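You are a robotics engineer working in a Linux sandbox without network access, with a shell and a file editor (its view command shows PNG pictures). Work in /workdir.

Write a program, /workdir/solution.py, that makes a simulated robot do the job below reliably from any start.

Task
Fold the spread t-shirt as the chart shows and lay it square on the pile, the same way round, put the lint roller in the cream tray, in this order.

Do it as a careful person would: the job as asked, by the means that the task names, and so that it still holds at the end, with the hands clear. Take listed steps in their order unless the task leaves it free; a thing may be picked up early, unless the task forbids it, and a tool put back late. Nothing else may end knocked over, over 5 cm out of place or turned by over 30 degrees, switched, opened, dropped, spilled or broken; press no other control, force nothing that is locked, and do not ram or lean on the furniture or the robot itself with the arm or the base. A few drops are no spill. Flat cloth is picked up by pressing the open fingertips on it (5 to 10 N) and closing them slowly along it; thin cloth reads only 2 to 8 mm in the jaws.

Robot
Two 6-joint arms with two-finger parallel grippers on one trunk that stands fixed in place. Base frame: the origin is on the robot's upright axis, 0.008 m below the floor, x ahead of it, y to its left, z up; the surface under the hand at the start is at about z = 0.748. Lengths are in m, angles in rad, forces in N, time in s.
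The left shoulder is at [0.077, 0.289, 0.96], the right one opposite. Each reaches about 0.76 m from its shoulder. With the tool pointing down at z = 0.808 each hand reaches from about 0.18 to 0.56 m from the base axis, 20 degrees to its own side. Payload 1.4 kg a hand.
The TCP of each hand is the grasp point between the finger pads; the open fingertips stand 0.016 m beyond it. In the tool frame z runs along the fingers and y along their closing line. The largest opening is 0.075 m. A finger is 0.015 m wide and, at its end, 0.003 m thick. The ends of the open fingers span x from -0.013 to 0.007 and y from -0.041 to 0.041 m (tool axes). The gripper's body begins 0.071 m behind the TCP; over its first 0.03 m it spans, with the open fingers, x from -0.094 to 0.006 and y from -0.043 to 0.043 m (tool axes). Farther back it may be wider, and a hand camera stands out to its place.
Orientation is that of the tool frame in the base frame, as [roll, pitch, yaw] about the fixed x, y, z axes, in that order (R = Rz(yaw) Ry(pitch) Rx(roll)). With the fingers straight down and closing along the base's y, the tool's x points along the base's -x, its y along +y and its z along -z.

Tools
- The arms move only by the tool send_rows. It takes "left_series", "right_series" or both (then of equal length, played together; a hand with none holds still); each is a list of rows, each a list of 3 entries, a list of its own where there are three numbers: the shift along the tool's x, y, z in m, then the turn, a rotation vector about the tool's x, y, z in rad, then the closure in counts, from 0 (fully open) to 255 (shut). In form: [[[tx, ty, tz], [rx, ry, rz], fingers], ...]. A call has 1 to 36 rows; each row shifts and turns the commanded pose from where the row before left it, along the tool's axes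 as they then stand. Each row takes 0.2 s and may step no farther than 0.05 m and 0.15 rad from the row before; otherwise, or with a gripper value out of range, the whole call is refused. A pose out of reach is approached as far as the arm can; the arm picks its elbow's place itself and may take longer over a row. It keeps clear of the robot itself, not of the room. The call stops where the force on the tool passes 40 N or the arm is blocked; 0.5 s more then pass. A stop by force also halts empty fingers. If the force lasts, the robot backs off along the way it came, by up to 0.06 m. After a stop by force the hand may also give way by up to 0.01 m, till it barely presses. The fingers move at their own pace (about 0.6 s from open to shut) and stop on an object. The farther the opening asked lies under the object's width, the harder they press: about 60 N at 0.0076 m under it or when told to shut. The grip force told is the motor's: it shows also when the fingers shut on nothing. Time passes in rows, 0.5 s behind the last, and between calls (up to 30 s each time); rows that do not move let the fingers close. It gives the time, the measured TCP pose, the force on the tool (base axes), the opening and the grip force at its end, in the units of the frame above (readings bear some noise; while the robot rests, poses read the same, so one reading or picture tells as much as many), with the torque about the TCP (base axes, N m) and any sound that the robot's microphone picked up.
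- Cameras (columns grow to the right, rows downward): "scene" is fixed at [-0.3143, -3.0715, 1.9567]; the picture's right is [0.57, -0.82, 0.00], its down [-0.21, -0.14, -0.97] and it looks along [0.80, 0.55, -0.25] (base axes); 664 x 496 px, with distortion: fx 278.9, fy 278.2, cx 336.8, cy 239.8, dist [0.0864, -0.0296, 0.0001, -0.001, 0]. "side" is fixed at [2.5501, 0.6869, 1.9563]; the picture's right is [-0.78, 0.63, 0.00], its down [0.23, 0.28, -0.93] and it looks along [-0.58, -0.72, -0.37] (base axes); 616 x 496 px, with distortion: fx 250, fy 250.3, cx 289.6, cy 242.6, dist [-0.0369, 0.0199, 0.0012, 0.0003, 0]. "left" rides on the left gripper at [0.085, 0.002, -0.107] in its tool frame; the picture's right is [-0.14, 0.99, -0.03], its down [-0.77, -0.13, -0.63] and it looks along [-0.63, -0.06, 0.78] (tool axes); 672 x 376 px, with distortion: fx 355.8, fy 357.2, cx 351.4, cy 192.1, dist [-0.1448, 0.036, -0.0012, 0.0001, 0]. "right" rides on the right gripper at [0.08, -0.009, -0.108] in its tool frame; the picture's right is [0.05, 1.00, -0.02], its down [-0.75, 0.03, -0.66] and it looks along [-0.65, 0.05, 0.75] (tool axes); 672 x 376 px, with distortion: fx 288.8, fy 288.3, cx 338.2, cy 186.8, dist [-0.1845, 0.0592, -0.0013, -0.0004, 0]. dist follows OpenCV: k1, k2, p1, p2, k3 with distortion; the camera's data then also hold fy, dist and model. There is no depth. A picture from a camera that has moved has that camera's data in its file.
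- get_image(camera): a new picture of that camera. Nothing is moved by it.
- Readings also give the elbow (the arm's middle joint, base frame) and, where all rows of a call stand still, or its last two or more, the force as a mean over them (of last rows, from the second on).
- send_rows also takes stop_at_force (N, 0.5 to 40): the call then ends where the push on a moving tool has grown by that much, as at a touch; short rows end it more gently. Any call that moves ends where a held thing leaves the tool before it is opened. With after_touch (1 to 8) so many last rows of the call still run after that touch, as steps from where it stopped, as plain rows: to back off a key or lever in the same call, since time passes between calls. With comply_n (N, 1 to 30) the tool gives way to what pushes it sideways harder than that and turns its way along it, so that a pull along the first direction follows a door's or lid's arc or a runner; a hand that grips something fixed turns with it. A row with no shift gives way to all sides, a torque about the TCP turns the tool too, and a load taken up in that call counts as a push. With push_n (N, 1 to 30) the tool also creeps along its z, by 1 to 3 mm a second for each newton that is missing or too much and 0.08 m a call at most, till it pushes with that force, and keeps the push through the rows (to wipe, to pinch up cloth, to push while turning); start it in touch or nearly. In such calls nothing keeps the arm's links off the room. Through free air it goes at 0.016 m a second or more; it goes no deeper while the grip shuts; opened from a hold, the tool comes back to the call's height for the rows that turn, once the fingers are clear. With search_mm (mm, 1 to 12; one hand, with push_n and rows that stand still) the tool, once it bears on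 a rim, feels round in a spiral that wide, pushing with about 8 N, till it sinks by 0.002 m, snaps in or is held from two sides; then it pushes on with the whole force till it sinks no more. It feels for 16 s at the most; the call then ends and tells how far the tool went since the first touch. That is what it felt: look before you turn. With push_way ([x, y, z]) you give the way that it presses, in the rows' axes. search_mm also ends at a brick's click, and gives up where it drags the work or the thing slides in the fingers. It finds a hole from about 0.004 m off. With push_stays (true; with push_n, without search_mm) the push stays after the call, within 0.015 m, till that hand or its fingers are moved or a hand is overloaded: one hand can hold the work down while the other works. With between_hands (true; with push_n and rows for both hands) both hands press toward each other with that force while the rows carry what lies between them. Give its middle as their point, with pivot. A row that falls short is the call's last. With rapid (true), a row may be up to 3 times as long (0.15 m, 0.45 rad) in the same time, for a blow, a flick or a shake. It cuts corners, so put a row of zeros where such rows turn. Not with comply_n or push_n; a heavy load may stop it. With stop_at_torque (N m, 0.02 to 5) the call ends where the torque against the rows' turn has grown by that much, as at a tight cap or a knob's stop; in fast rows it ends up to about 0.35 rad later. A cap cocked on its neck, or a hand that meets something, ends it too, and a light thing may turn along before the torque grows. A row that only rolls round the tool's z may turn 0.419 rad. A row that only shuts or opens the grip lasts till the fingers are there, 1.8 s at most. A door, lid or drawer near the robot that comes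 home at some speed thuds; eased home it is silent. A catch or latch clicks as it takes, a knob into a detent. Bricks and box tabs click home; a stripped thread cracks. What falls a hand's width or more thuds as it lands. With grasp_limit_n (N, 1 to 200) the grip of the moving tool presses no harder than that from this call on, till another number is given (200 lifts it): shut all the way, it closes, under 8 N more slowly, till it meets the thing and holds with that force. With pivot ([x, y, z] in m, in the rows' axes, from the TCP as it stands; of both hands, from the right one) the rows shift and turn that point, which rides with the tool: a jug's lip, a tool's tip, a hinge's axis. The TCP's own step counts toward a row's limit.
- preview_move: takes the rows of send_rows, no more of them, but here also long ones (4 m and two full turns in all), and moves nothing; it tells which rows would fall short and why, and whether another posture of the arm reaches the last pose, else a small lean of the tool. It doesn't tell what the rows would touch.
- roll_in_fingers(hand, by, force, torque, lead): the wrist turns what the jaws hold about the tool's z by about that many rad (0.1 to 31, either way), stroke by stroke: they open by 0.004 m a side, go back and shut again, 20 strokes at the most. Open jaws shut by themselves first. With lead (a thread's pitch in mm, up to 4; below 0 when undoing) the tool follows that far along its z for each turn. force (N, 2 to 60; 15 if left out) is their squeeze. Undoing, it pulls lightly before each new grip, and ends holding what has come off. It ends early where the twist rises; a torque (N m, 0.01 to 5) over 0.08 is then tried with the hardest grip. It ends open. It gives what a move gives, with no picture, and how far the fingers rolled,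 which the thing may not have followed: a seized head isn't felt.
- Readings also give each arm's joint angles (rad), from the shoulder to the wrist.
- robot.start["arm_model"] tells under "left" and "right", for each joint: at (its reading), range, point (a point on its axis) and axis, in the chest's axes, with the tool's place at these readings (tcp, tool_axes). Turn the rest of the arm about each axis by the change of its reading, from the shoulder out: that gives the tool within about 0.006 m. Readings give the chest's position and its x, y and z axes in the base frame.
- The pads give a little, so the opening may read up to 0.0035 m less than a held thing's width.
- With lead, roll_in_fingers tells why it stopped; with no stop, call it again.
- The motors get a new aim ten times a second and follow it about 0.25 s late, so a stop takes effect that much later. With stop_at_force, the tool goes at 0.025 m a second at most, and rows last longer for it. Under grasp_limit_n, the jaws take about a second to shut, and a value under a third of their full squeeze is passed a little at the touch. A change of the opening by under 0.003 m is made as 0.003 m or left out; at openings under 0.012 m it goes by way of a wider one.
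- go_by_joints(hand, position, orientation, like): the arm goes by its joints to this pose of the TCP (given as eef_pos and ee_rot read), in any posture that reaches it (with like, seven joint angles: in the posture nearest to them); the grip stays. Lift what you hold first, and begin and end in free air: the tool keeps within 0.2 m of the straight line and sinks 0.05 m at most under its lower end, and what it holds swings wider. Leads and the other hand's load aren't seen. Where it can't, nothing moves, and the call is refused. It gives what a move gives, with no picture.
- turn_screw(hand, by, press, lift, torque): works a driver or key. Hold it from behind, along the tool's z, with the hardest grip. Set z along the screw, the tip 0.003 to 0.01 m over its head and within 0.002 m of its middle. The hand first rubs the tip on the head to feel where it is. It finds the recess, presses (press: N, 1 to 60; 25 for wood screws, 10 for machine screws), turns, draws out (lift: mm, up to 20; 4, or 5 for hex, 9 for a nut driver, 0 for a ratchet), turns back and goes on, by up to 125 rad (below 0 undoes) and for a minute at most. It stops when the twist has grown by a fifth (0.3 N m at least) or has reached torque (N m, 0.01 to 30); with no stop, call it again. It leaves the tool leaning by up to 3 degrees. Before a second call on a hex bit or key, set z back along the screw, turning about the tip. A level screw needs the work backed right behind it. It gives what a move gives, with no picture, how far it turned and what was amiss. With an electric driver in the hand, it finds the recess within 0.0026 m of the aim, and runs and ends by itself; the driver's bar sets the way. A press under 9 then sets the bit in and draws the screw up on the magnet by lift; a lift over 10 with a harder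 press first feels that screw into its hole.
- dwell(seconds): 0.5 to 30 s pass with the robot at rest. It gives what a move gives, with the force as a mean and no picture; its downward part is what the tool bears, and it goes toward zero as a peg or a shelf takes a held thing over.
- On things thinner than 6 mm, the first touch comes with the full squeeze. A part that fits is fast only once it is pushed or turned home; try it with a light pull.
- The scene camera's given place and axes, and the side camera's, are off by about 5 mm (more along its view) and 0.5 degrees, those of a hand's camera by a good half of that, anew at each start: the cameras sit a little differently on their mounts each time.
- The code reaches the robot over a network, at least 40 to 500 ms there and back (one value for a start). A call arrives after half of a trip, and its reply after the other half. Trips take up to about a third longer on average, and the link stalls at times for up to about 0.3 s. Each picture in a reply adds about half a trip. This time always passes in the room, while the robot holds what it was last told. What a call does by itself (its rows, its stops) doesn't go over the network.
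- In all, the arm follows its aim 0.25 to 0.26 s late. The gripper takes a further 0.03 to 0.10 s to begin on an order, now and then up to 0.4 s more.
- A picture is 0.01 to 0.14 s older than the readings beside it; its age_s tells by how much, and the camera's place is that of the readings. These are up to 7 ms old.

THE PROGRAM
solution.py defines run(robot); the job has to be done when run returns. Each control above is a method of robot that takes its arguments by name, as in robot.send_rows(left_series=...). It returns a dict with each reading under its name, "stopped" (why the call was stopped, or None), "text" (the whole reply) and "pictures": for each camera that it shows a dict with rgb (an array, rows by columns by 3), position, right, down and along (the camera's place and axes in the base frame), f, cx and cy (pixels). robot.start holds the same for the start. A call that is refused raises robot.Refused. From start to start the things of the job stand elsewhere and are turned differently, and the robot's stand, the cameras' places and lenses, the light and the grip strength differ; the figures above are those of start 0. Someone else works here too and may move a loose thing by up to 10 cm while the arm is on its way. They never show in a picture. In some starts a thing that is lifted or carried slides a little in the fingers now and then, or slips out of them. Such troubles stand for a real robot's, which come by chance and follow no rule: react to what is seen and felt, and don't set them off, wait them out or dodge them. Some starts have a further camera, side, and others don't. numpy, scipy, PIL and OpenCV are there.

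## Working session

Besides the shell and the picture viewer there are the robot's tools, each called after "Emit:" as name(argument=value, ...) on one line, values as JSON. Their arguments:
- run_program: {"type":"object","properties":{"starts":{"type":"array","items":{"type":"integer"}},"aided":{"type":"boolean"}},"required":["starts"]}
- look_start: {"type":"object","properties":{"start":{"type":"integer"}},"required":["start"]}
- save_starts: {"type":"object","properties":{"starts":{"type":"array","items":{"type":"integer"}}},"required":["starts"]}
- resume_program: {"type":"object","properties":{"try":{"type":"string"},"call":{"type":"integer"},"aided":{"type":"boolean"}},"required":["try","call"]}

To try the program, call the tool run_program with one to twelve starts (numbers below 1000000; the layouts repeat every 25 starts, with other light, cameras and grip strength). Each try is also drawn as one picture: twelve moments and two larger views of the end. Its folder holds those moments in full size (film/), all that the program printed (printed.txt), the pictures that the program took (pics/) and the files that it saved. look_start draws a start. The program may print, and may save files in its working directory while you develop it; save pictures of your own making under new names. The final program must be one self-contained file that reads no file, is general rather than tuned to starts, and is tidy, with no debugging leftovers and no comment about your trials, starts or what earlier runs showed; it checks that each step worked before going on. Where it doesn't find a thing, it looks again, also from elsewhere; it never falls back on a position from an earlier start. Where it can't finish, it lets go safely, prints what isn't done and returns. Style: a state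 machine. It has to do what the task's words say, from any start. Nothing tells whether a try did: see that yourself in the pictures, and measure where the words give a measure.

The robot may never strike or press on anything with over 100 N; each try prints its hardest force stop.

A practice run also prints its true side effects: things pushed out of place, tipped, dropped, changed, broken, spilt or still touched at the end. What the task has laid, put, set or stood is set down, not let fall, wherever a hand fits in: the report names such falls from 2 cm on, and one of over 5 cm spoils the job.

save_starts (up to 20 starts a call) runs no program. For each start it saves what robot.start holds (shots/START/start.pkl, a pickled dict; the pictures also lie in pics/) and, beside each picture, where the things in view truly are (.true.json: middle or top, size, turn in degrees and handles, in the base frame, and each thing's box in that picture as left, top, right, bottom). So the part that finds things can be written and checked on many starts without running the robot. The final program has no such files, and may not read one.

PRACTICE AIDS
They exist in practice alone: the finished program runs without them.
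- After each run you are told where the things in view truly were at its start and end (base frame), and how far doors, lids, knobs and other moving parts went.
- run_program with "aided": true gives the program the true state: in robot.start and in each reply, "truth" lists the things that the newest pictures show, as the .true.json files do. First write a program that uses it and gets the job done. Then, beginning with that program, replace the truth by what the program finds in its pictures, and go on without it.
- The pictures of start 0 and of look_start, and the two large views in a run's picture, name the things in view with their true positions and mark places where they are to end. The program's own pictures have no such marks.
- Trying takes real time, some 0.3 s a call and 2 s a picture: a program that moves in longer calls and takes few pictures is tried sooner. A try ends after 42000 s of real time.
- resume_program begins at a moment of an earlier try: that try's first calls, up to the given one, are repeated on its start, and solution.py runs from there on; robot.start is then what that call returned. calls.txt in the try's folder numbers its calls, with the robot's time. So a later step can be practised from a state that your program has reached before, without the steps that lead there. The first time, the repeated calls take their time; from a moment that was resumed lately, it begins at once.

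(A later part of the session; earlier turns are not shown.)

```bash
cd /workdir && ls && wc -l src/*.py && cat src/a_base.py src/b_arm.py src/c_view.py
```

```text
__pycache__
dev
old
pics
runs
shots
solution.py
src
start0
summ.py
  152 src/a_base.py
  144 src/b_arm.py
  214 src/c_view.py
  279 src/d_top.py
  204 src/e_rig.py
  108 src/f_grip.py
  352 src/g_job.py
 1453 total
import re
from collections import Counter
from contextlib import suppress

import cv2
import numpy as np
from scipy import ndimage
from scipy.linalg import block_diag
from scipy.optimize import least_squares, lsq_linear
from scipy.spatial import cKDTree
from scipy.spatial.transform import Rotation

HANDS = ("left", "right")
SIDE = {"left": 1.0, "right": -1.0}
OTHER = {"left": "right", "right": "left"}
UP = np.array([0.0, 0.0, 1.0])
TOOL_DOWN = np.diag([-1.0, 1.0, -1.0])
TIP = 0.016         # the fingertips' distance beyond the TCP
WIDEST = 0.075      # the largest opening
ROW_TIME = 0.2
CLOTH_GRIP = 80.0
QUARTER = np.pi / 2


class Trouble(Exception):
    """A step that cannot be completed."""


class Unreachable(Trouble):
    """A move that the arms can't make; nothing has moved."""


class Slip(Trouble):
    """What a hand held has left its fingers."""


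class Blocked(Trouble):
    """A move that has been stopped on its way."""


class Missed(Trouble):
    """A grip that has caught too little; the thing still lies where it was."""


class NotFound(Trouble):
    """A thing that the pictures don't show as it should be."""


def first_that_works(attempt, options):
    """The result of the first option that is within the arms' reach."""
    problem = Unreachable("there is no way to get there")
    for option in options:
        try:
            return attempt(option)
        except Unreachable as error:
            problem = error
    raise problem


# ---------------------------------------------------------------- geometry

def unit(v):
    v = np.asarray(v, float)
    return v / max(np.linalg.norm(v), 1e-12)


def norm(v):
    return float(np.linalg.norm(v))


def rot(v):
    """The rotation matrix of a rotation vector."""
    x, y, z = v
    angle = (x * x + y * y + z * z) ** 0.5
    if angle < 1e-12:
        return np.eye(3)
    k = np.array([[0, -z, y], [z, 0, -x], [-y, x, 0]]) / angle
    return np.eye(3) + np.sin(angle) * k + (1 - np.cos(angle)) * k @ k


def rotvec(R):
    return Rotation.from_matrix(R).as_rotvec()


def blend(R0, R1, share):
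    return R0 @ rot(share * rotvec(R0.T @ R1))


def skew(v):
    """Cross-product matrices of one or many vectors."""
    return np.cross(np.eye(3), np.asarray(v)[..., None, :])


def way(angle):
    """The level unit vector (x, y) at a heading."""
    return np.array([np.cos(angle), np.sin(angle)])


def heading_of(v):
    return float(np.arctan2(v[1], v[0]))


def left_of(v):
    return np.array([-v[1], v[0]])


def wrap(angle):
    return (angle + np.pi) % (2 * np.pi) - np.pi


def at_height(xy, z):
    return np.array([xy[0], xy[1], z], float)


def reflected(point, a, b):
    """A point's mirror image in the line through a and b."""
    normal = left_of(unit(b - a))
    return point[:2] - 2 * normal * (normal @ (point[:2] - a))


def ease(share):
    share = np.clip(share, 0.0, 1.0)
    return share * share * (3 - 2 * share)


def tool_axes(heading, lean=(0.0, 0.0)):
    """Fingers down and camera facing a heading, then the fingers swung toward `lean` by its length."""
    return rot([lean[1], -lean[0], 0.0]) @ rot([0.0, 0.0, heading]) @ TOOL_DOWN


class Frame:
    """A place and heading on the table."""

    def __init__(self, origin, heading):
        self.origin, self.heading = np.array(origin[:2], float), float(heading)
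        self.ahead = way(heading)
        self.left = left_of(self.ahead)

    def at(self, ahead, left=0.0):
        return self.origin + np.multiply.outer(ahead, self.ahead) + np.multiply.outer(left, self.left)

    def of(self, points):
        return (np.asarray(points)[..., :2] - self.origin) @ np.c_[self.ahead, self.left]

    def moved(self, ahead, left=0.0, turn=0.0):
        return Frame(self.at(ahead, left), self.heading + turn)

    def toward(self, goal, share):
        return Frame(self.origin + share * (goal.origin - self.origin),
                     self.heading + share * (goal.heading - self.heading))


# ---------------------------------------------------------------- arms

class Arm:
    """One arm's chain, and how its true pose differs from what the motors read.

    `errors` holds six joint offsets, the turn and shift of the arm's foot, the turn and shift of the
    hand camera on its bracket, and three link lengths. They are found from the arm's own pictures.
    """
    JOINTS = [0, 1, 3, 4, 5, 6]
    LEAST_BEND = 0.6    # of the elbow
    SPREAD = np.r_[0.005, 0.01, 0.012, 0.07, 0.03, 0.02, [0.003] * 3, [0.004] * 3, [0.003] * 9]
    SAG = np.array([0.0, 0.9, 0.8, 5.1, 3.6, 0.0]) * 1e-3      # rad per N m of the arm's weight
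    PLAY = np.array([0.0, 0.0, 0.0, 2.6, 2.6, 2.0]) * 1e-3     # rad, taken up by that weight
    STIFFNESS = np.array([80.0, 80.0, 80.0, 10.0, 10.0, 10.0])  # N m per rad

    def __init__(self, start, hand):
        model = start["arm_model"][hand]
        chest, origin = np.array(start["chest axes"]).T, np.array(start["chest position"])
        self.hand = hand
        self.home = np.array(model["at"])[self.JOINTS]
        self.low, self.high = np.array(model["range"])[self.JOINTS].T
        self.low, self.high = self.low + 0.06, self.high - 0.06
        self.low[2] = max(self.low[2], self.LEAST_BEND)
        self.points = np.array(model["point"])[self.JOINTS] @ chest.T + origin
        self.axes = np.array([unit(a) for a in np.array(model["axis"])[self.JOINTS] @ chest.T])
        self.home_tcp = chest @ np.array(model["tcp"]) + origin
        self.home_axes = Rotation.from_matrix(chest @ np.array(model["tool_axes"]).T).as_matrix()
        self.foot = self.points[0, :2]
        self.set_errors(np.zeros(len(self.SPREAD)))
        self.read(start)
        self.halt()
        self.gap = WIDEST

    def read(self, reply):
        hand = self.hand
        self.reading = (np.array(reply[hand + "_eef_pos"]),
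                        Rotation.from_euler("xyz", reply[hand + "_ee_rot"]).as_matrix())
        self.joints = np.array(reply[hand + "_joint angles"])[self.JOINTS]
        self.opening = reply[hand + "_opening"]
        self.force = np.array(reply[hand + "_contact_force"])

    def halt(self):
        """After a stop, the aim is where the arm has got to."""
        self.aim, self.aim_joints = self.reading, self.joints

    def set_errors(self, errors):
        self.errors = errors
        ahead = self.home * (0.3, 1, 1, 1, 1, 0.3)
        self.drift = self.chain(ahead + errors[:6])[0] - self.chain(ahead)[0]

    def chain(self, q):
        """The TCP, the tool's axes, and each joint's point and axis."""
        R, t = np.eye(3), np.zeros(3)
        points, axes = [], []
        for point, axis, angle in zip(self.points, self.axes, q - self.home):
            points.append(R @ point + t)
            axes.append(R @ axis)
            turn = rot(axis * angle)
            t = t + R @ (point - turn @ point)
            R = R @ turn
        return R @ self.home_tcp + t, R @ self.home_axes, np.array(points), np.array(axes)

    def true_chain(self, q):
        """Like chain, for where the arm truly is when its motors read q."""
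        p, R, points, axes = self.chain(q)
        centres = np.array([points[0], points[1:3].mean(0), points[2:4].mean(0), points[4], points[5],
                            p + R @ [-0.035, 0.0, -0.09]])
        weights = 9.8 * np.array([0.0, 1.2, 1.0, 0.45, 0.4, 0.6])[:, None]
        levers = np.cumsum((weights * centres)[::-1], 0)[::-1] - np.cumsum(weights[::-1], 0)[::-1] * points
        load = axes[:, 1] * levers[:, 0] - axes[:, 0] * levers[:, 1]
        p, R, points, axes = self.chain(q + self.errors[:6] + self.SAG * load + self.PLAY * np.tanh(load / 0.1))
        links = points[2:5] - points[1:4]
        p = p + self.errors[18:] / np.linalg.norm(links, axis=1) @ links
        turn = rot(self.errors[6:9])
        shift = self.home_tcp - turn @ self.home_tcp + self.errors[9:12] - self.drift
        return turn @ p + shift, turn @ R, points @ turn.T + shift, axes @ turn.T

    def tip_pose(self, q):
        """The true point between the fingertips, and the tool's true axes."""
        p, R = self.true_chain(q)[:2]
        return p + TIP * R[:, 2], R

    def pressing(self, q, force):
        """The motor aims at which the soft arm, held at q, bears down with that force."""
        p, R, points, axes = self.true_chain(q)
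        return q - force * np.cross(axes, p + TIP * R[:, 2] - points)[:, 2] / self.STIFFNESS

    def camera_pose(self, q, mount):
        p, R = self.true_chain(q)[:2]
        return p + R @ (mount[0] + self.errors[15:18]), R @ mount[1] @ rot(self.errors[12:15])


class Body:
    """An arm with its hand and camera at some motor angles, as balls."""
    # The hand's parts as capsules in the tool's axes: motor, jaw guide, camera and fingers.
    HAND = np.concatenate([np.linspace(a, b, 6) for a, b in [
        ((-0.044, 0, -0.19), (-0.044, 0, -0.1)), ((-0.044, -0.02, -0.085), (-0.044, 0.02, -0.085)),
        ((0, 0, -0.1), (0.095, 0, -0.12)), ((-0.02, 0, -0.05), (0, 0, 0))]])
    RADII = np.repeat([0.05, 0.06, 0.05, 0.04, 0.048, 0.027, 0.025], 6)
    MOVED_BY = np.arange(6) < np.repeat([2, 3, 4, 6, 6, 6, 6], 6)[:, None]
    BEYOND_ELBOW, BULK, GUARDED = np.r_[6:42], np.r_[6:36], np.r_[6:30, 36:42]
    # The trunk's plate, mast and arm mounts, as boxes from corner to corner with rounded skins.
    TRUNK = (np.array([(-0.2, -0.42, 0.865), (-0.04, 0, 0.9), (0.06, 0.3, 0.9), (0.06, -0.3, 0.9)]),
             np.array([(0.158, 0.42, 0.897), (-0.04, 0, 1.3), (0.06, 0.3, 0.96), (0.06, -0.3, 0.96)]))
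    SKIN = np.array([0.006, 0.05, 0.065, 0.065])

    def __init__(self, arm, q):
        self.arm, self.q = arm, q
        self.p, self.R, self.points, self.axes = chain = arm.true_chain(q)
        self.balls = self.centres(*chain[:3])

    def centres(self, p, R, points):
        return np.r_[np.linspace(points[1:4], points[2:5], 6, axis=1).reshape(-1, 3), p + self.HAND @ R.T]

    def slopes(self, balls, directions):
        """How fast each joint moves these balls in these directions."""
        speeds = np.cross(self.axes, self.balls[balls, None] - self.points)
        return np.einsum("njk,nk->nj", speeds, directions) * self.MOVED_BY[balls]

    def overlaps(self, centres, balls, low, high, skin):
        """Which of the balls reach into which boxes, how deep, and the way out."""
        away = centres[balls, None] - np.clip(centres[balls, None], low, high)
        distance = np.linalg.norm(away, axis=2) + 1e-9
        depth = self.RADII[balls, None] + skin - distance
        i, j = np.nonzero(depth > 0)
        return balls[i], j, depth[i, j], away[i, j] / distance[i, j, None]

    def hindrances(self, table, margin):
        """Slopes and depths of overlaps with table and trunk, also as the robot's own guard reckons them."""
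        as_read = self.centres(*self.arm.chain(self.q)[:3])
        for case in ((self.balls, self.BEYOND_ELBOW, *self.TRUNK, self.SKIN),
                     (as_read, self.GUARDED, *self.TRUNK, self.SKIN + margin),
                     (self.balls, self.BULK, (-1, -1, 0), (1, 1, table), 0.0)):
            balls, _, depths, directions = self.overlaps(*case)
            if len(balls):
                yield self.slopes(balls, directions), depths

    def wishes(self, pose, point):
        """Slopes and misses: a point of the tool is to be in place, and its axes as near to the pose's as may be."""
        at = self.p + self.R @ point
        yield np.cross(self.axes, at - self.points).T, pose.tip - at
        yield 0.02 * self.axes.T, 0.02 * rotvec(pose.R @ self.R.T)
        yield 0.2 * pose.level * np.cross(self.axes, self.R[:, 1])[:, 2:].T, 0.2 * pose.level * (pose.R - self.R)[2:, 1]

# ---------------------------------------------------------------- pictures

class View:
    """A hand camera's picture with the camera's true pose (columns of R: right, down, along)."""

    def __init__(self, picture, arm, other):
        self.rgb = np.ascontiguousarray(picture["rgb"], dtype=np.uint8)
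        self.K = np.array([[picture["f"], 0, picture["cx"]],
                           [0, picture.get("fy", picture["f"]), picture["cy"]], [0, 0, 1.0]])
        self.dist = np.array(picture.get("dist", np.zeros(5)), float)
        self.arm, self.joints, self.opening = arm, arm.joints, arm.opening
        self.other, self.other_joints = other, other.joints
        p, R = arm.chain(arm.joints)[:2]
        axes = Rotation.from_matrix(np.array([picture[k] for k in ("right", "down", "along")]).T)
        self.mount = (R.T @ (np.array(picture["position"]) - p), R.T @ axes.as_matrix())
        self.paints = {}
        self.place()

    def painted(self, paint):
        """The picture as marked by a function that picks pixels."""
        if paint.__name__ not in self.paints:
            self.paints[paint.__name__] = paint(self)
        return self.paints[paint.__name__].astype(np.float32)

    def place(self):
        """Set the pose from the arm's errors, and mark the pixels that the robot doesn't hide."""
        self.p, self.R = self.arm.camera_pose(self.joints, self.mount)
        p, R = self.arm.true_chain(self.joints)[:2]
        hidden = np.zeros(self.rgb.shape[:2], np.uint8)
        half = self.opening / 2
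        finger = [(-0.007, 0.003, 0.004, 0.018), (-0.024, 0.004, 0.012, -0.01), (-0.07, 0.006, 0.034, -0.062),
                  (-0.07, 0.006, 0.034, -0.085)]
        solids = [[(x, side * y, z) for x0, x1, thick, z in finger for x in (x0, x1) for y in (half, half + thick)]
                  for side in (-1, 1)]
        solids.append([(x, y, z) for x in (-0.094, 0.008) for y in np.linspace(-0.058, 0.058, 5)
                       for z in (-0.068, -0.11)])
        for solid in solids:
            pixels = self.project(p + np.array(solid) @ R.T)[0]
            cv2.fillConvexPoly(hidden, cv2.convexHull(pixels.astype(np.int32)), 1)
        hidden = cv2.dilate(hidden, cv2.getStructuringElement(cv2.MORPH_ELLIPSE, (25, 25)))
        centres = Body(self.other, self.other_joints).balls
        depths = (centres - self.p) @ self.R[:, 2]
        for centre, pixel, depth, radius in zip(centres, self.project(centres)[0], depths, Body.RADII):
            if depth > 0.45 * norm(centre - self.p):
                size = 1.15 * self.K[0, 0] * (radius + 0.012) / depth
                cv2.circle(hidden, (int(pixel[0]), int(pixel[1])), int(size), 1, -1)
        self.clear = hidden == 0

    def normal(self, pixels):
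        """Pixels as undistorted coordinates at unit depth."""
        pixels = np.asarray(pixels, float).reshape(-1, 1, 2)
        rounds = (cv2.TERM_CRITERIA_COUNT, 30, 0)
        return cv2.undistortPointsIter(pixels, self.K, self.dist, None, None, rounds).reshape(-1, 2)

    def on_level(self, pixels, z):
        """Where the pixels' rays meet the level plane at z."""
        n = self.normal(pixels)
        rays = np.c_[n, np.ones(len(n))] @ self.R.T
        return self.p + rays * ((z - self.p[2]) / np.minimum(rays[:, 2], -1e-3))[:, None]

    def project(self, points):
        """The pixels of points, and which of them lie in the picture."""
        c = (np.asarray(points, float).reshape(-1, 3) - self.p) @ self.R
        depth = np.maximum(c[:, 2], 1e-3)
        x, y = np.clip(c[:, 0] / depth, -3, 3), np.clip(c[:, 1] / depth, -3, 3)
        k1, k2, p1, p2, k3 = self.dist
        r = np.minimum(x * x + y * y, 3.0)
        gain = 1 + r * (k1 + r * (k2 + r * k3))
        u = self.K[0, 0] * (x * gain + 2 * p1 * x * y + p2 * (r + 2 * x * x)) + self.K[0, 2]
        v = self.K[1, 1] * (y * gain + p1 * (r + 2 * y * y) + 2 * p2 * x * y) + self.K[1, 2]
        rows, columns = self.rgb.shape[:2]
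        inside = (c[:, 2] > 0.02) & (r < 3.0) & (u >= 1) & (v >= 1) & (u <= columns - 2) & (v <= rows - 2)
        return np.c_[u, v], inside

    def sample(self, image, points):
        """An image's values at a grid of points, and which of the points are in plain sight."""
        pixels, inside = self.project(points)
        pixels = pixels.reshape(points.shape[:2] + (2,)).astype(np.float32)
        clear = cv2.remap(self.clear.astype(np.uint8), pixels, None, cv2.INTER_NEAREST) > 0
        return cv2.remap(image, pixels, None, cv2.INTER_LINEAR), clear & inside.reshape(clear.shape)


def feature_tracks(views):
    """Features seen in several pictures, as arrays: picture, feature, undistorted place."""
    sift = cv2.SIFT_create(1500, contrastThreshold=0.015, enable_precise_upscale=True)
    places, looks = [], []
    for view in views:
        keys, look = sift.detectAndCompute(cv2.cvtColor(view.rgb, cv2.COLOR_RGB2GRAY), view.clear.astype(np.uint8))
        enough = len(keys) > 20
        places.append(view.normal([k.pt for k in keys]) if enough else None)
        looks.append(np.sqrt(look / look.sum(1, keepdims=True)) if enough else None)
    parent = {}

    def root(item):
        while parent.setdefault(item, item) != item:
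            item = parent[item]
        return item

    usable = [i for i, look in enumerate(looks) if look is not None]
    for i, j in [(i, j) for i in usable for j in usable if j < i]:
        alike = looks[i] @ looks[j].T
        best, top = alike.argmax(1), np.partition(alike, -2, axis=1)[:, -2:]
        mine = np.nonzero((1 - top[:, 1] < 0.62 * (1 - top[:, 0]))
                          & (alike.argmax(0)[best] == np.arange(len(best))))[0]
        if len(mine) < 12:
            continue
        fits = cv2.findEssentialMat(places[i][mine], places[j][best[mine]], np.eye(3), cv2.RANSAC, 0.999, 0.003)[1]
        if fits is not None and fits.sum() >= 12:
            for k in mine[fits[:, 0] > 0]:
                parent[root((i, k))] = root((j, best[k]))
    groups = {}
    for item in list(parent):
        groups.setdefault(root(item), []).append(item)
    tracks = [g for g in groups.values() if len({i for i, _ in g}) == len(g)]
    if len(tracks) < 100:
        raise NotFound("the pictures show too little to tell where the hands truly are")
    return (np.array([i for g in tracks for i, _ in g]), np.array([n for n, g in enumerate(tracks) for _ in g]),
            np.array([places[i][k] for g in tracks for i, k in g]))


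def calibrate(arms, views):
    """Fit both arms' errors to their pictures (a bundle adjustment); return the well-seen points."""
    shot, feature, seen = feature_tracks(views)
    count, per_arm, gain = feature.max() + 1, len(Arm.SPREAD), 660.0
    slack = np.array([0.001, 0.001, 0.002, 0.0009, 0.0009, 0.0007])
    unknown = np.zeros(2 * per_arm + 6 * len(views))

    def poses(values):
        for hand, errors in zip(HANDS, values[:2 * per_arm].reshape(2, -1)):
            arms[hand].set_errors(errors * Arm.SPREAD)
        own = values[2 * per_arm:].reshape(-1, 6) * slack
        p, R = map(np.array, zip(*[v.arm.camera_pose(v.joints, v.mount) for v in views]))
        return p + own[:, 3:], Rotation.from_rotvec(own[:, :3]).as_matrix() @ R

    def pose_slopes(values):
        p0, R0 = poses(values)
        columns = []
        for step in 0.01 * np.eye(len(values))[:2 * per_arm]:
            p, R = poses(values + step)
            columns.append(np.c_[rotvec(R @ R0.transpose(0, 2, 1)), p - p0].ravel() / 0.01)
        return np.c_[np.array(columns).T, np.diag(np.tile(slack, len(views)))]

    def summed(index, size, terms):
        total = np.zeros((size,) + terms.shape[1:])
        np.add.at(total, index, terms)
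        return total

    # A feature is a direction from its first camera and an inverse distance along it.
    p, R = poses(unknown)
    first = np.unique(feature, return_index=True)[1]
    origin = p[shot[first]]
    ray = np.einsum("nij,nj->ni", R[shot[first]], np.c_[seen[first], np.ones(count)])
    ray /= np.linalg.norm(ray, axis=1, keepdims=True)
    nearness = np.clip(-ray[:, 2] / 0.33, 0.5, 5)
    for turn in range(30):
        if turn % 6 == 0:
            slopes = pose_slopes(unknown)
        p, R = poses(unknown)
        baseline = origin[feature] - p[shot]
        toward = ray[feature] + nearness[feature, None] * baseline
        c = np.einsum("nji,nj->ni", R[shot], toward)
        depth = np.maximum(c[:, 2:], 0.05)
        miss = (c[:, :2] / depth - seen) * gain
        size, allowed = np.linalg.norm(miss, axis=1), max(1.5, 60 * 0.7 ** turn)
        weight = 1.5 / allowed / np.sqrt(1 + (size / allowed) ** 2)
        by_c = np.concatenate([np.eye(2) / depth[:, :, None], -(c[:, :2] / depth ** 2)[:, :, None]], 2)
        by_toward = by_c @ R[shot].transpose(0, 2, 1) * (gain * weight)[:, None, None]
        miss = (miss * weight[:, None])[:, :, None]
        across = np.cross(ray, [0.1, 0.3, 0.9])
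        across /= np.linalg.norm(across, axis=1, keepdims=True)
        upward = np.cross(ray, across)
        by_point = by_toward @ np.stack([across[feature], upward[feature], baseline], 2)
        by_pose = np.concatenate([by_toward @ skew(toward), -by_toward * nearness[feature, None, None]], 2)
        point_t, pose_t = by_point.transpose(0, 2, 1), by_pose.transpose(0, 2, 1)
        inverse = np.linalg.inv(summed(feature, count, point_t @ by_point) + 0.2 / allowed ** 2 * np.eye(3))
        point_pull = summed(feature, count, point_t @ miss).ravel()
        link = np.zeros((len(views), 6, count, 3))
        link[shot, :, feature, :] = pose_t @ by_point
        eased = np.einsum("anj,njk->ank", link.reshape(-1, count, 3), inverse).reshape(-1, 3 * count)
        link = link.reshape(-1, 3 * count)
        stiff = block_diag(*summed(shot, len(views), pose_t @ by_pose)) - eased @ link.T
        pull = summed(shot, len(views), pose_t @ miss).ravel() - eased @ point_pull
        step = -np.linalg.solve(slopes.T @ stiff @ slopes + np.eye(len(unknown)), slopes.T @ pull + unknown)
        unknown = unknown + step
        move = -np.einsum("nij,nj->ni", inverse, (point_pull + link.T @ (slopes @ step)).reshape(-1, 3))
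        ray = ray + across * move[:, :1] + upward * move[:, 1:2]
        ray /= np.linalg.norm(ray, axis=1, keepdims=True)
        nearness = np.clip(nearness + move[:, 2], 0.0, 10.0)
    if np.mean(size < 3) < 0.6:
        raise NotFound("the hand cameras' pictures don't agree with each other")
    for view, position, axes in zip(views, *poses(unknown)):
        view.place()
        view.p, view.R = position, axes
    distance = 1 / np.maximum(nearness, 0.01)
    good = (summed(feature, count, 1.0 * (size > 3)) == 0) & (np.sqrt(inverse[:, 2, 2]) * distance ** 2 < 0.004)
    return (origin + ray * distance[:, None])[good]


def level(arms, views, points, flat):
    """Tip the arms' common frame until the `flat` points lie level; return all points and that level."""
    centre = np.median(flat, 0)
    d = flat - centre
    slope_x, slope_y, rise = least_squares(lambda k: np.r_[d[:, :2] @ k[:2] + k[2] - d[:, 2], 0.1 * k[:2]],
                                           np.zeros(3), loss="cauchy", f_scale=0.0015).x
    turn = rot([-slope_y, slope_x, 0.0])
    for arm in arms.values():
        errors, anchor = arm.errors.copy(), arm.home_tcp - arm.drift - centre
        errors[6:9], errors[9:12] = rotvec(turn @ rot(errors[6:9])), turn @ (anchor + errors[9:12]) - anchor
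        arm.set_errors(errors)
    for view in views:
        view.p, view.R = turn @ (view.p - centre) + centre, turn @ view.R
    return (points - centre) @ turn.T + centre, centre[2] + rise
```

```bash
cd /workdir && cat src/d_top.py
```

```text
# ---------------------------------------------------------------- finding cloth

def teal(view):
    """The pixels that show the shirts' cloth."""
    red, green, blue = cv2.split(cv2.GaussianBlur(view.rgb.astype(np.float32), (0, 0), 0.8))
    return (green - red > 0.1 * (green + red) + 3) & (blue - red > 0.03 * (blue + red))


def cloth(view):
    """The pixels of the shirts with their prints."""
    plain = teal(view) & view.clear
    return ndimage.binary_fill_holes(cv2.morphologyEx(plain.astype(np.uint8), cv2.MORPH_CLOSE, disc(4)))


def folded(view):
    """The pixels of folded shirts, whose print may run over their edge."""
    plain = cv2.morphologyEx(view.painted(cloth).astype(np.uint8), cv2.MORPH_OPEN, disc(1))
    for contour in cv2.findContours(plain, cv2.RETR_EXTERNAL, cv2.CHAIN_APPROX_SIMPLE)[0]:
        cv2.fillConvexPoly(plain, cv2.convexHull(contour), 1)
    return plain


def motif(view):
    """The pixels of the orange glass that is printed on the shirts' chest."""
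    red, green, blue = cv2.split(view.rgb.astype(np.float32))
    return (view.painted(folded) > 0) & (red > 1.2 * green) & (red > 1.6 * blue)


def scarlet(view):
    """The pixels of the lint roller's red handle."""
    red, green, blue = cv2.split(cv2.GaussianBlur(view.rgb.astype(np.float32), (0, 0), 0.8))
    plain = (red > 1.8 * green + 5) & (red > 1.55 * blue) & (view.painted(cloth) == 0)
    return cv2.morphologyEx(plain.astype(np.uint8), cv2.MORPH_CLOSE, disc(3))


def ridge(view):
    """The pixels of thin bright lines, such as the tray's rim."""
    grey = np.log(cv2.GaussianBlur(view.rgb.min(2).astype(np.float32), (0, 0), 0.9) + 20)
    lettering = cv2.dilate(cv2.morphologyEx(grey, cv2.MORPH_BLACKHAT, disc(3)), disc(7)) > 0.3
    by_cloth = cv2.dilate(view.painted(cloth), disc(5)) > 0
    return (cv2.morphologyEx(grey, cv2.MORPH_TOPHAT, disc(4)) > 0.032) & ~lettering & ~by_cloth


def disc(radius):
    return cv2.getStructuringElement(cv2.MORPH_ELLIPSE, (2 * radius + 1, 2 * radius + 1))


# Half a t-shirt from hem corner to neck: distance from the hem and from the middle.
HEM_CORNER, ARMPIT, CUFF_END, SLEEVE_TIP, SHOULDER, NECK = PATTERN = np.array(
    [(0.0, 0.1665), (0.252, 0.1665), (0.248, 0.204), (0.336, 0.256), (0.402, 0.138), (0.437, 0.057)])
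PACKET = (0.228, 0.19)
TRAY = (0.248, 0.087)
ROLLER = (0.18, 0.04)


def mirrored(half):
    """A counter-clockwise outline from its left half."""
    half = np.array(half)
    return np.r_[half * (1, -1), half[::-1]]


def shirt_outline(scale=1.0):
    """A flat t-shirt, in the frame of its hem's middle."""
    return scale * mirrored([*PATTERN, NECK - (0.008, 0.027)])


def half_folded_outline(at_hem, at_collar):
    """The shirt with its left side folded in at these distances from its middle."""
    ahead, left = shirt_outline().T
    return np.c_[ahead, np.minimum(left, at_hem + (at_collar - at_hem) * ahead / NECK[0])]


def strip_outline(at_hem, at_collar, length):
    """The shirt with both sides folded in to these widths."""
    return mirrored([(0.0, at_hem / 2), (length - 0.018, at_collar / 2), (length, 0.055), (length - 0.008, 0.03)])


def packet_outline(length, width):
    """A folded shirt, about its middle."""
    return mirrored([(0.0, width / 2 - 0.025), (0.015, width / 2 - 0.004), (length - 0.022, width / 2),
                     (length, 0.05)]) - (length / 2, 0)


def handle_outline(scale=1.0):
    """The lint roller's handle, about the middle of the flange between it and the roll."""
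    return scale * mirrored([(-0.084, 0.008), (-0.04, 0.0105), (-0.005, 0.009), (-0.004, 0.02), (0.004, 0.02)])


def tray_outline(length, width):
    """The tray's rim, about its middle."""
    return mirrored([(-length / 2, width / 2 - 0.007), (0.007 - length / 2, width / 2),
                     (length / 2 - 0.007, width / 2), (length / 2, width / 2 - 0.007)])


class TopView:
    """Where pictures show something on one level around a point, as seen from above.

    `share` is the part of the pictures that has to agree; a high one cuts a thick thing's sides away.
    """
    STEP = 0.002
    REACHES = (0.035, 0.025, 0.018, 0.012)    # how far each round of a fit looks for edges

    def __init__(self, views, centre, reach, paint=cloth, share=0.5):
        size = (int(2 * reach / self.STEP) + 1,) * 2
        self.corner, self.z = np.asarray(centre[:2]) - reach, centre[2]
        self.grid = self.corner + self.STEP * np.indices(size).transpose(1, 2, 0)
        points = np.dstack([self.grid, np.full(size, centre[2])])
        votes, weights = np.zeros(size), np.zeros(size)
        for view in views:
            values, visible = view.sample(view.painted(paint), points)
            weight = visible * ((view.p[2] - centre[2]) / np.linalg.norm(points - view.p, axis=2)) ** 5
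            votes += weight * values
            weights += weight
        self.seen = weights > 0.004
        self.votes = votes / np.maximum(weights, 1e-9)
        self.value = np.clip(0.5 + (self.votes - share) / (2 * min(share, 1 - share)), 0, 1)
        self.mask = self.seen & (self.value > 0.5)

    def within(self, corners, margin):
        """The cells in or near a polygon."""
        cells = np.zeros(self.mask.shape, np.uint8)
        cv2.fillPoly(cells, [np.rint((corners - self.corner) / self.STEP).astype(np.int32)[:, ::-1].copy()], 1)
        return cv2.dilate(cells, disc(int(margin / self.STEP))) > 0

    def joined(self, corners):
        """The cells of all patches that reach into a polygon."""
        return ndimage.binary_propagation(self.mask & self.within(corners, 0.0), mask=self.mask)

    def surplus(self, corners, margin):
        """The area that sticks out of a polygon by more than a margin."""
        return (self.joined(corners) & ~self.within(corners, margin)).sum() * self.STEP ** 2

    def confirms(self, corners):
        """The share of a polygon's visible outline that has an edge close by."""
        inside = self.within(corners, 0.0)
        outline = inside & ~ndimage.binary_erosion(inside) & ndimage.binary_erosion(self.seen, disc(3))
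        edge = self.mask & ndimage.binary_dilation(self.seen & ~self.mask)
        return (1 + ndimage.binary_dilation(edge, disc(5))[outline].sum()) / (1 + outline.sum())

    def read(self, image, points):
        cells = np.moveaxis((np.asarray(points) - self.corner) / self.STEP, -1, 0)
        return ndimage.map_coordinates(image.astype(np.float32), cells, order=1)

    def edges(self, points, normals, reach):
        """How far along each outward normal the nearest edge lies; nan where there is none."""
        steps = np.arange(-reach, reach + 1e-9, 0.001)
        rays = points[:, None] + steps[:, None] * normals[:, None]
        inside, seen = self.read(self.value, rays) > 0.5, self.read(self.seen, rays) > 0.999
        crossing = inside[:, :-1] & ~inside[:, 1:] & seen[:, :-1] & seen[:, 1:]
        nearest = np.where(crossing, np.abs(steps[:-1]), np.inf).argmin(1)
        return np.where(crossing.any(1), steps[nearest] + 0.0005, np.nan)

    def edge_near(self, point, normal, reach=0.025):
        """A point moved along a normal onto the edge that is seen there."""
        points = point + np.linspace(-0.012, 0.012, 7)[:, None] * left_of(normal)
        offsets = self.edges(points, np.tile(normal, (7, 1)), reach)
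        return point + normal * (np.nanmedian(offsets) if np.isfinite(offsets).sum() > 2 else 0.0)

    def search(self, outline, headings):
        """The frame in which an outline covers most of what is seen, with nothing around it."""
        grid, cell = self.grid[::3, ::3], 3 * self.STEP
        pictures = [picture[::3, ::3].astype(np.float32) for picture in self.evidence()]
        half = int(np.linalg.norm(outline, axis=1).max() / cell) + 6
        found = []
        for heading in headings:
            inside = np.zeros((2 * half + 1, 2 * half + 1), np.uint8)
            corners = np.rint(Frame((0, 0), heading).at(*outline.T) / cell).astype(np.int32) + half
            cv2.fillPoly(inside, [corners[:, ::-1].copy()], 1)
            score = sum(cv2.filter2D(picture, -1, stencil, borderType=cv2.BORDER_CONSTANT)
                        for picture, stencil in zip(pictures, self.stencils(inside)))
            best = np.unravel_index(score.argmax(), score.shape)
            found.append((score[best], Frame(grid[best], heading)))
        return max(found, key=lambda f: f[0])[1]

    def evidence(self):
        return self.mask, self.seen & ~self.mask

    def stencils(self, inside):
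        """What each kind of evidence counts for, in and around an outline."""
        return 2.0 * inside - cv2.dilate(inside, disc(4)), -1.0 * inside

    def fit(self, shape, sizes, frame, part=lambda ahead, left: True):
        """Draw a shape onto the edges near it. Gives its frame and sizes, and the share of it that fits."""
        corners = shape(*sizes)
        lengths = np.linalg.norm(np.roll(corners, -1, 0) - corners, axis=1)
        spots = np.interp(np.arange(0.003, lengths.sum(), 0.006), np.r_[0, lengths.cumsum()], np.arange(len(corners) + 1))
        side, along = spots.astype(int), spots[:, None] % 1

        def rim(values):
            corners = Frame(values[:2], values[2]).at(*shape(*values[3:]).T)
            run = (np.roll(corners, -1, 0) - corners)[side]
            return corners[side] + along * run, run[:, ::-1] * (1, -1) / (np.linalg.norm(run, axis=1)[:, None] + 1e-9)

        values = first = np.r_[frame.origin, frame.heading, sizes]
        wanted = part(*frame.of(rim(values)[0]).T) & np.ones(len(side), bool)
        for reach in self.REACHES:
            points, normals = rim(values)
            offsets = self.edges(points, normals, reach)
            met = np.isfinite(offsets) & wanted
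            goals = points + offsets[:, None] * normals
            values = least_squares(lambda v: np.r_[((rim(v)[0] - goals) * normals).sum(1)[met], 0.05 * (v - first)],
                                   values, loss="soft_l1", f_scale=0.003).x
        visible = wanted & (self.read(self.seen, points) > 0.999)
        return Frame(values[:2], values[2]), values[3:], met.sum() / max(visible.sum(), 0.6 * wanted.sum())

    def find(self, shape, sizes, heading, spread):
        """Like fit, for a shape that lies anywhere in view at about that heading."""
        return self.fit(shape, sizes, self.search(shape(*sizes), heading + np.arange(-spread, spread + 0.01, 0.08)))


class RimView(TopView):
    """A top view in which a thing shows as a line with nothing beside it."""
    REACHES = (0.015, 0.012, 0.01)

    def evidence(self):
        return [cv2.dilate(self.seen * self.value, disc(2))]

    def stencils(self, inside):
        line = inside - cv2.erode(inside, disc(1))
        beside = cv2.erode(inside, disc(3)) + cv2.dilate(inside, disc(7)) - cv2.dilate(inside, disc(2))
        return [line / line.sum() - 2.2 * beside / beside.sum()]


class Thing(Frame):
    """Something that has been found: its frame, length and width, height, and the share of its outline that shows."""

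    def __init__(self, frame, sizes, z, share):
        super().__init__(frame.origin, frame.heading)
        self.sizes, self.z, self.share = np.array(sizes), z, share


def in_focus(views, near, reach, paint, levels):
    """The top view of the level on which the pictures agree best."""
    return max((TopView(views, at_height(near, z), reach, paint) for z in levels),
               key=lambda top: (top.votes ** 3).sum() / (top.votes.sum() + 1))


def find_pile(views, table, near, reach):
    """The top shirt of the pile, which is the only cloth that stands high above the table."""
    high = TopView(views, at_height(near, table + 0.05), reach, folded, 0.8)
    middle = high.search(0.11 * np.array([way(a) for a in np.arange(0, 6.2, 0.4)]), [0.0]).origin
    printed = in_focus(views, middle, 0.11, motif, table + np.arange(0.03, 0.12, 0.004))
    if printed.mask.sum() < 150:
        raise NotFound("no print shows on top of the pile")
    to_collar = heading_of(middle - np.median(printed.grid[printed.mask], 0))
    top = TopView(views, at_height(middle, printed.z - 0.01), 0.2, folded, 0.8)
    frame, sizes, share = top.find(packet_outline, PACKET, to_collar, 0.56)
    if share < 0.6:
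        raise NotFound("the pile's outline isn't clear")
    return Thing(frame, sizes, printed.z, share)


def find_handle(views, centre, reach):
    """The middle of the lint roller, and the way from its handle to its roll."""
    top = TopView(views, centre, reach, scarlet, 0.3)
    frame, (scale,), share = top.find(handle_outline, [1.0], 0.0, np.pi)
    ahead, left = frame.of(top.grid[top.joined(frame.at(*handle_outline(scale).T))]).T
    if share < 0.6 or len(ahead) < 150 or not 0.05 < np.ptp(ahead) < 0.125 or np.ptp(left) > 0.065:
        raise NotFound("the lint roller isn't to be seen")
    if np.ptp(left[ahead < ahead.min() + 0.015]) > np.ptp(left[ahead > ahead.max() - 0.015]):
        frame = frame.moved(ahead.min() + 0.005, turn=np.pi)
    return Thing(frame, ROLLER, centre[2], share)


def find_roller(views, table, near, reach):
    """The lint roller, also where it lies on something."""
    near = find_handle(views, at_height(near, table + 0.02), reach).at(-0.04)
    z = in_focus(views, near, 0.07, scarlet, table + np.arange(0.012, 0.06, 0.004)).z
    return find_handle(views, at_height(near, max(table + 0.016, z - 0.01)), 0.12)


def find_tray(views, table, near, reach):
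    """The middle of the tray, and the way along it."""
    top = RimView(views, at_height(near, table + 0.031), reach, ridge, 0.3)
    frame, sizes, share = top.find(tray_outline, TRAY, QUARTER, QUARTER)
    if share < 0.3 or (np.abs(sizes - TRAY) > 0.025).any():
        raise NotFound("the tray isn't to be seen")
    return Thing(frame, sizes, top.z, share)
```

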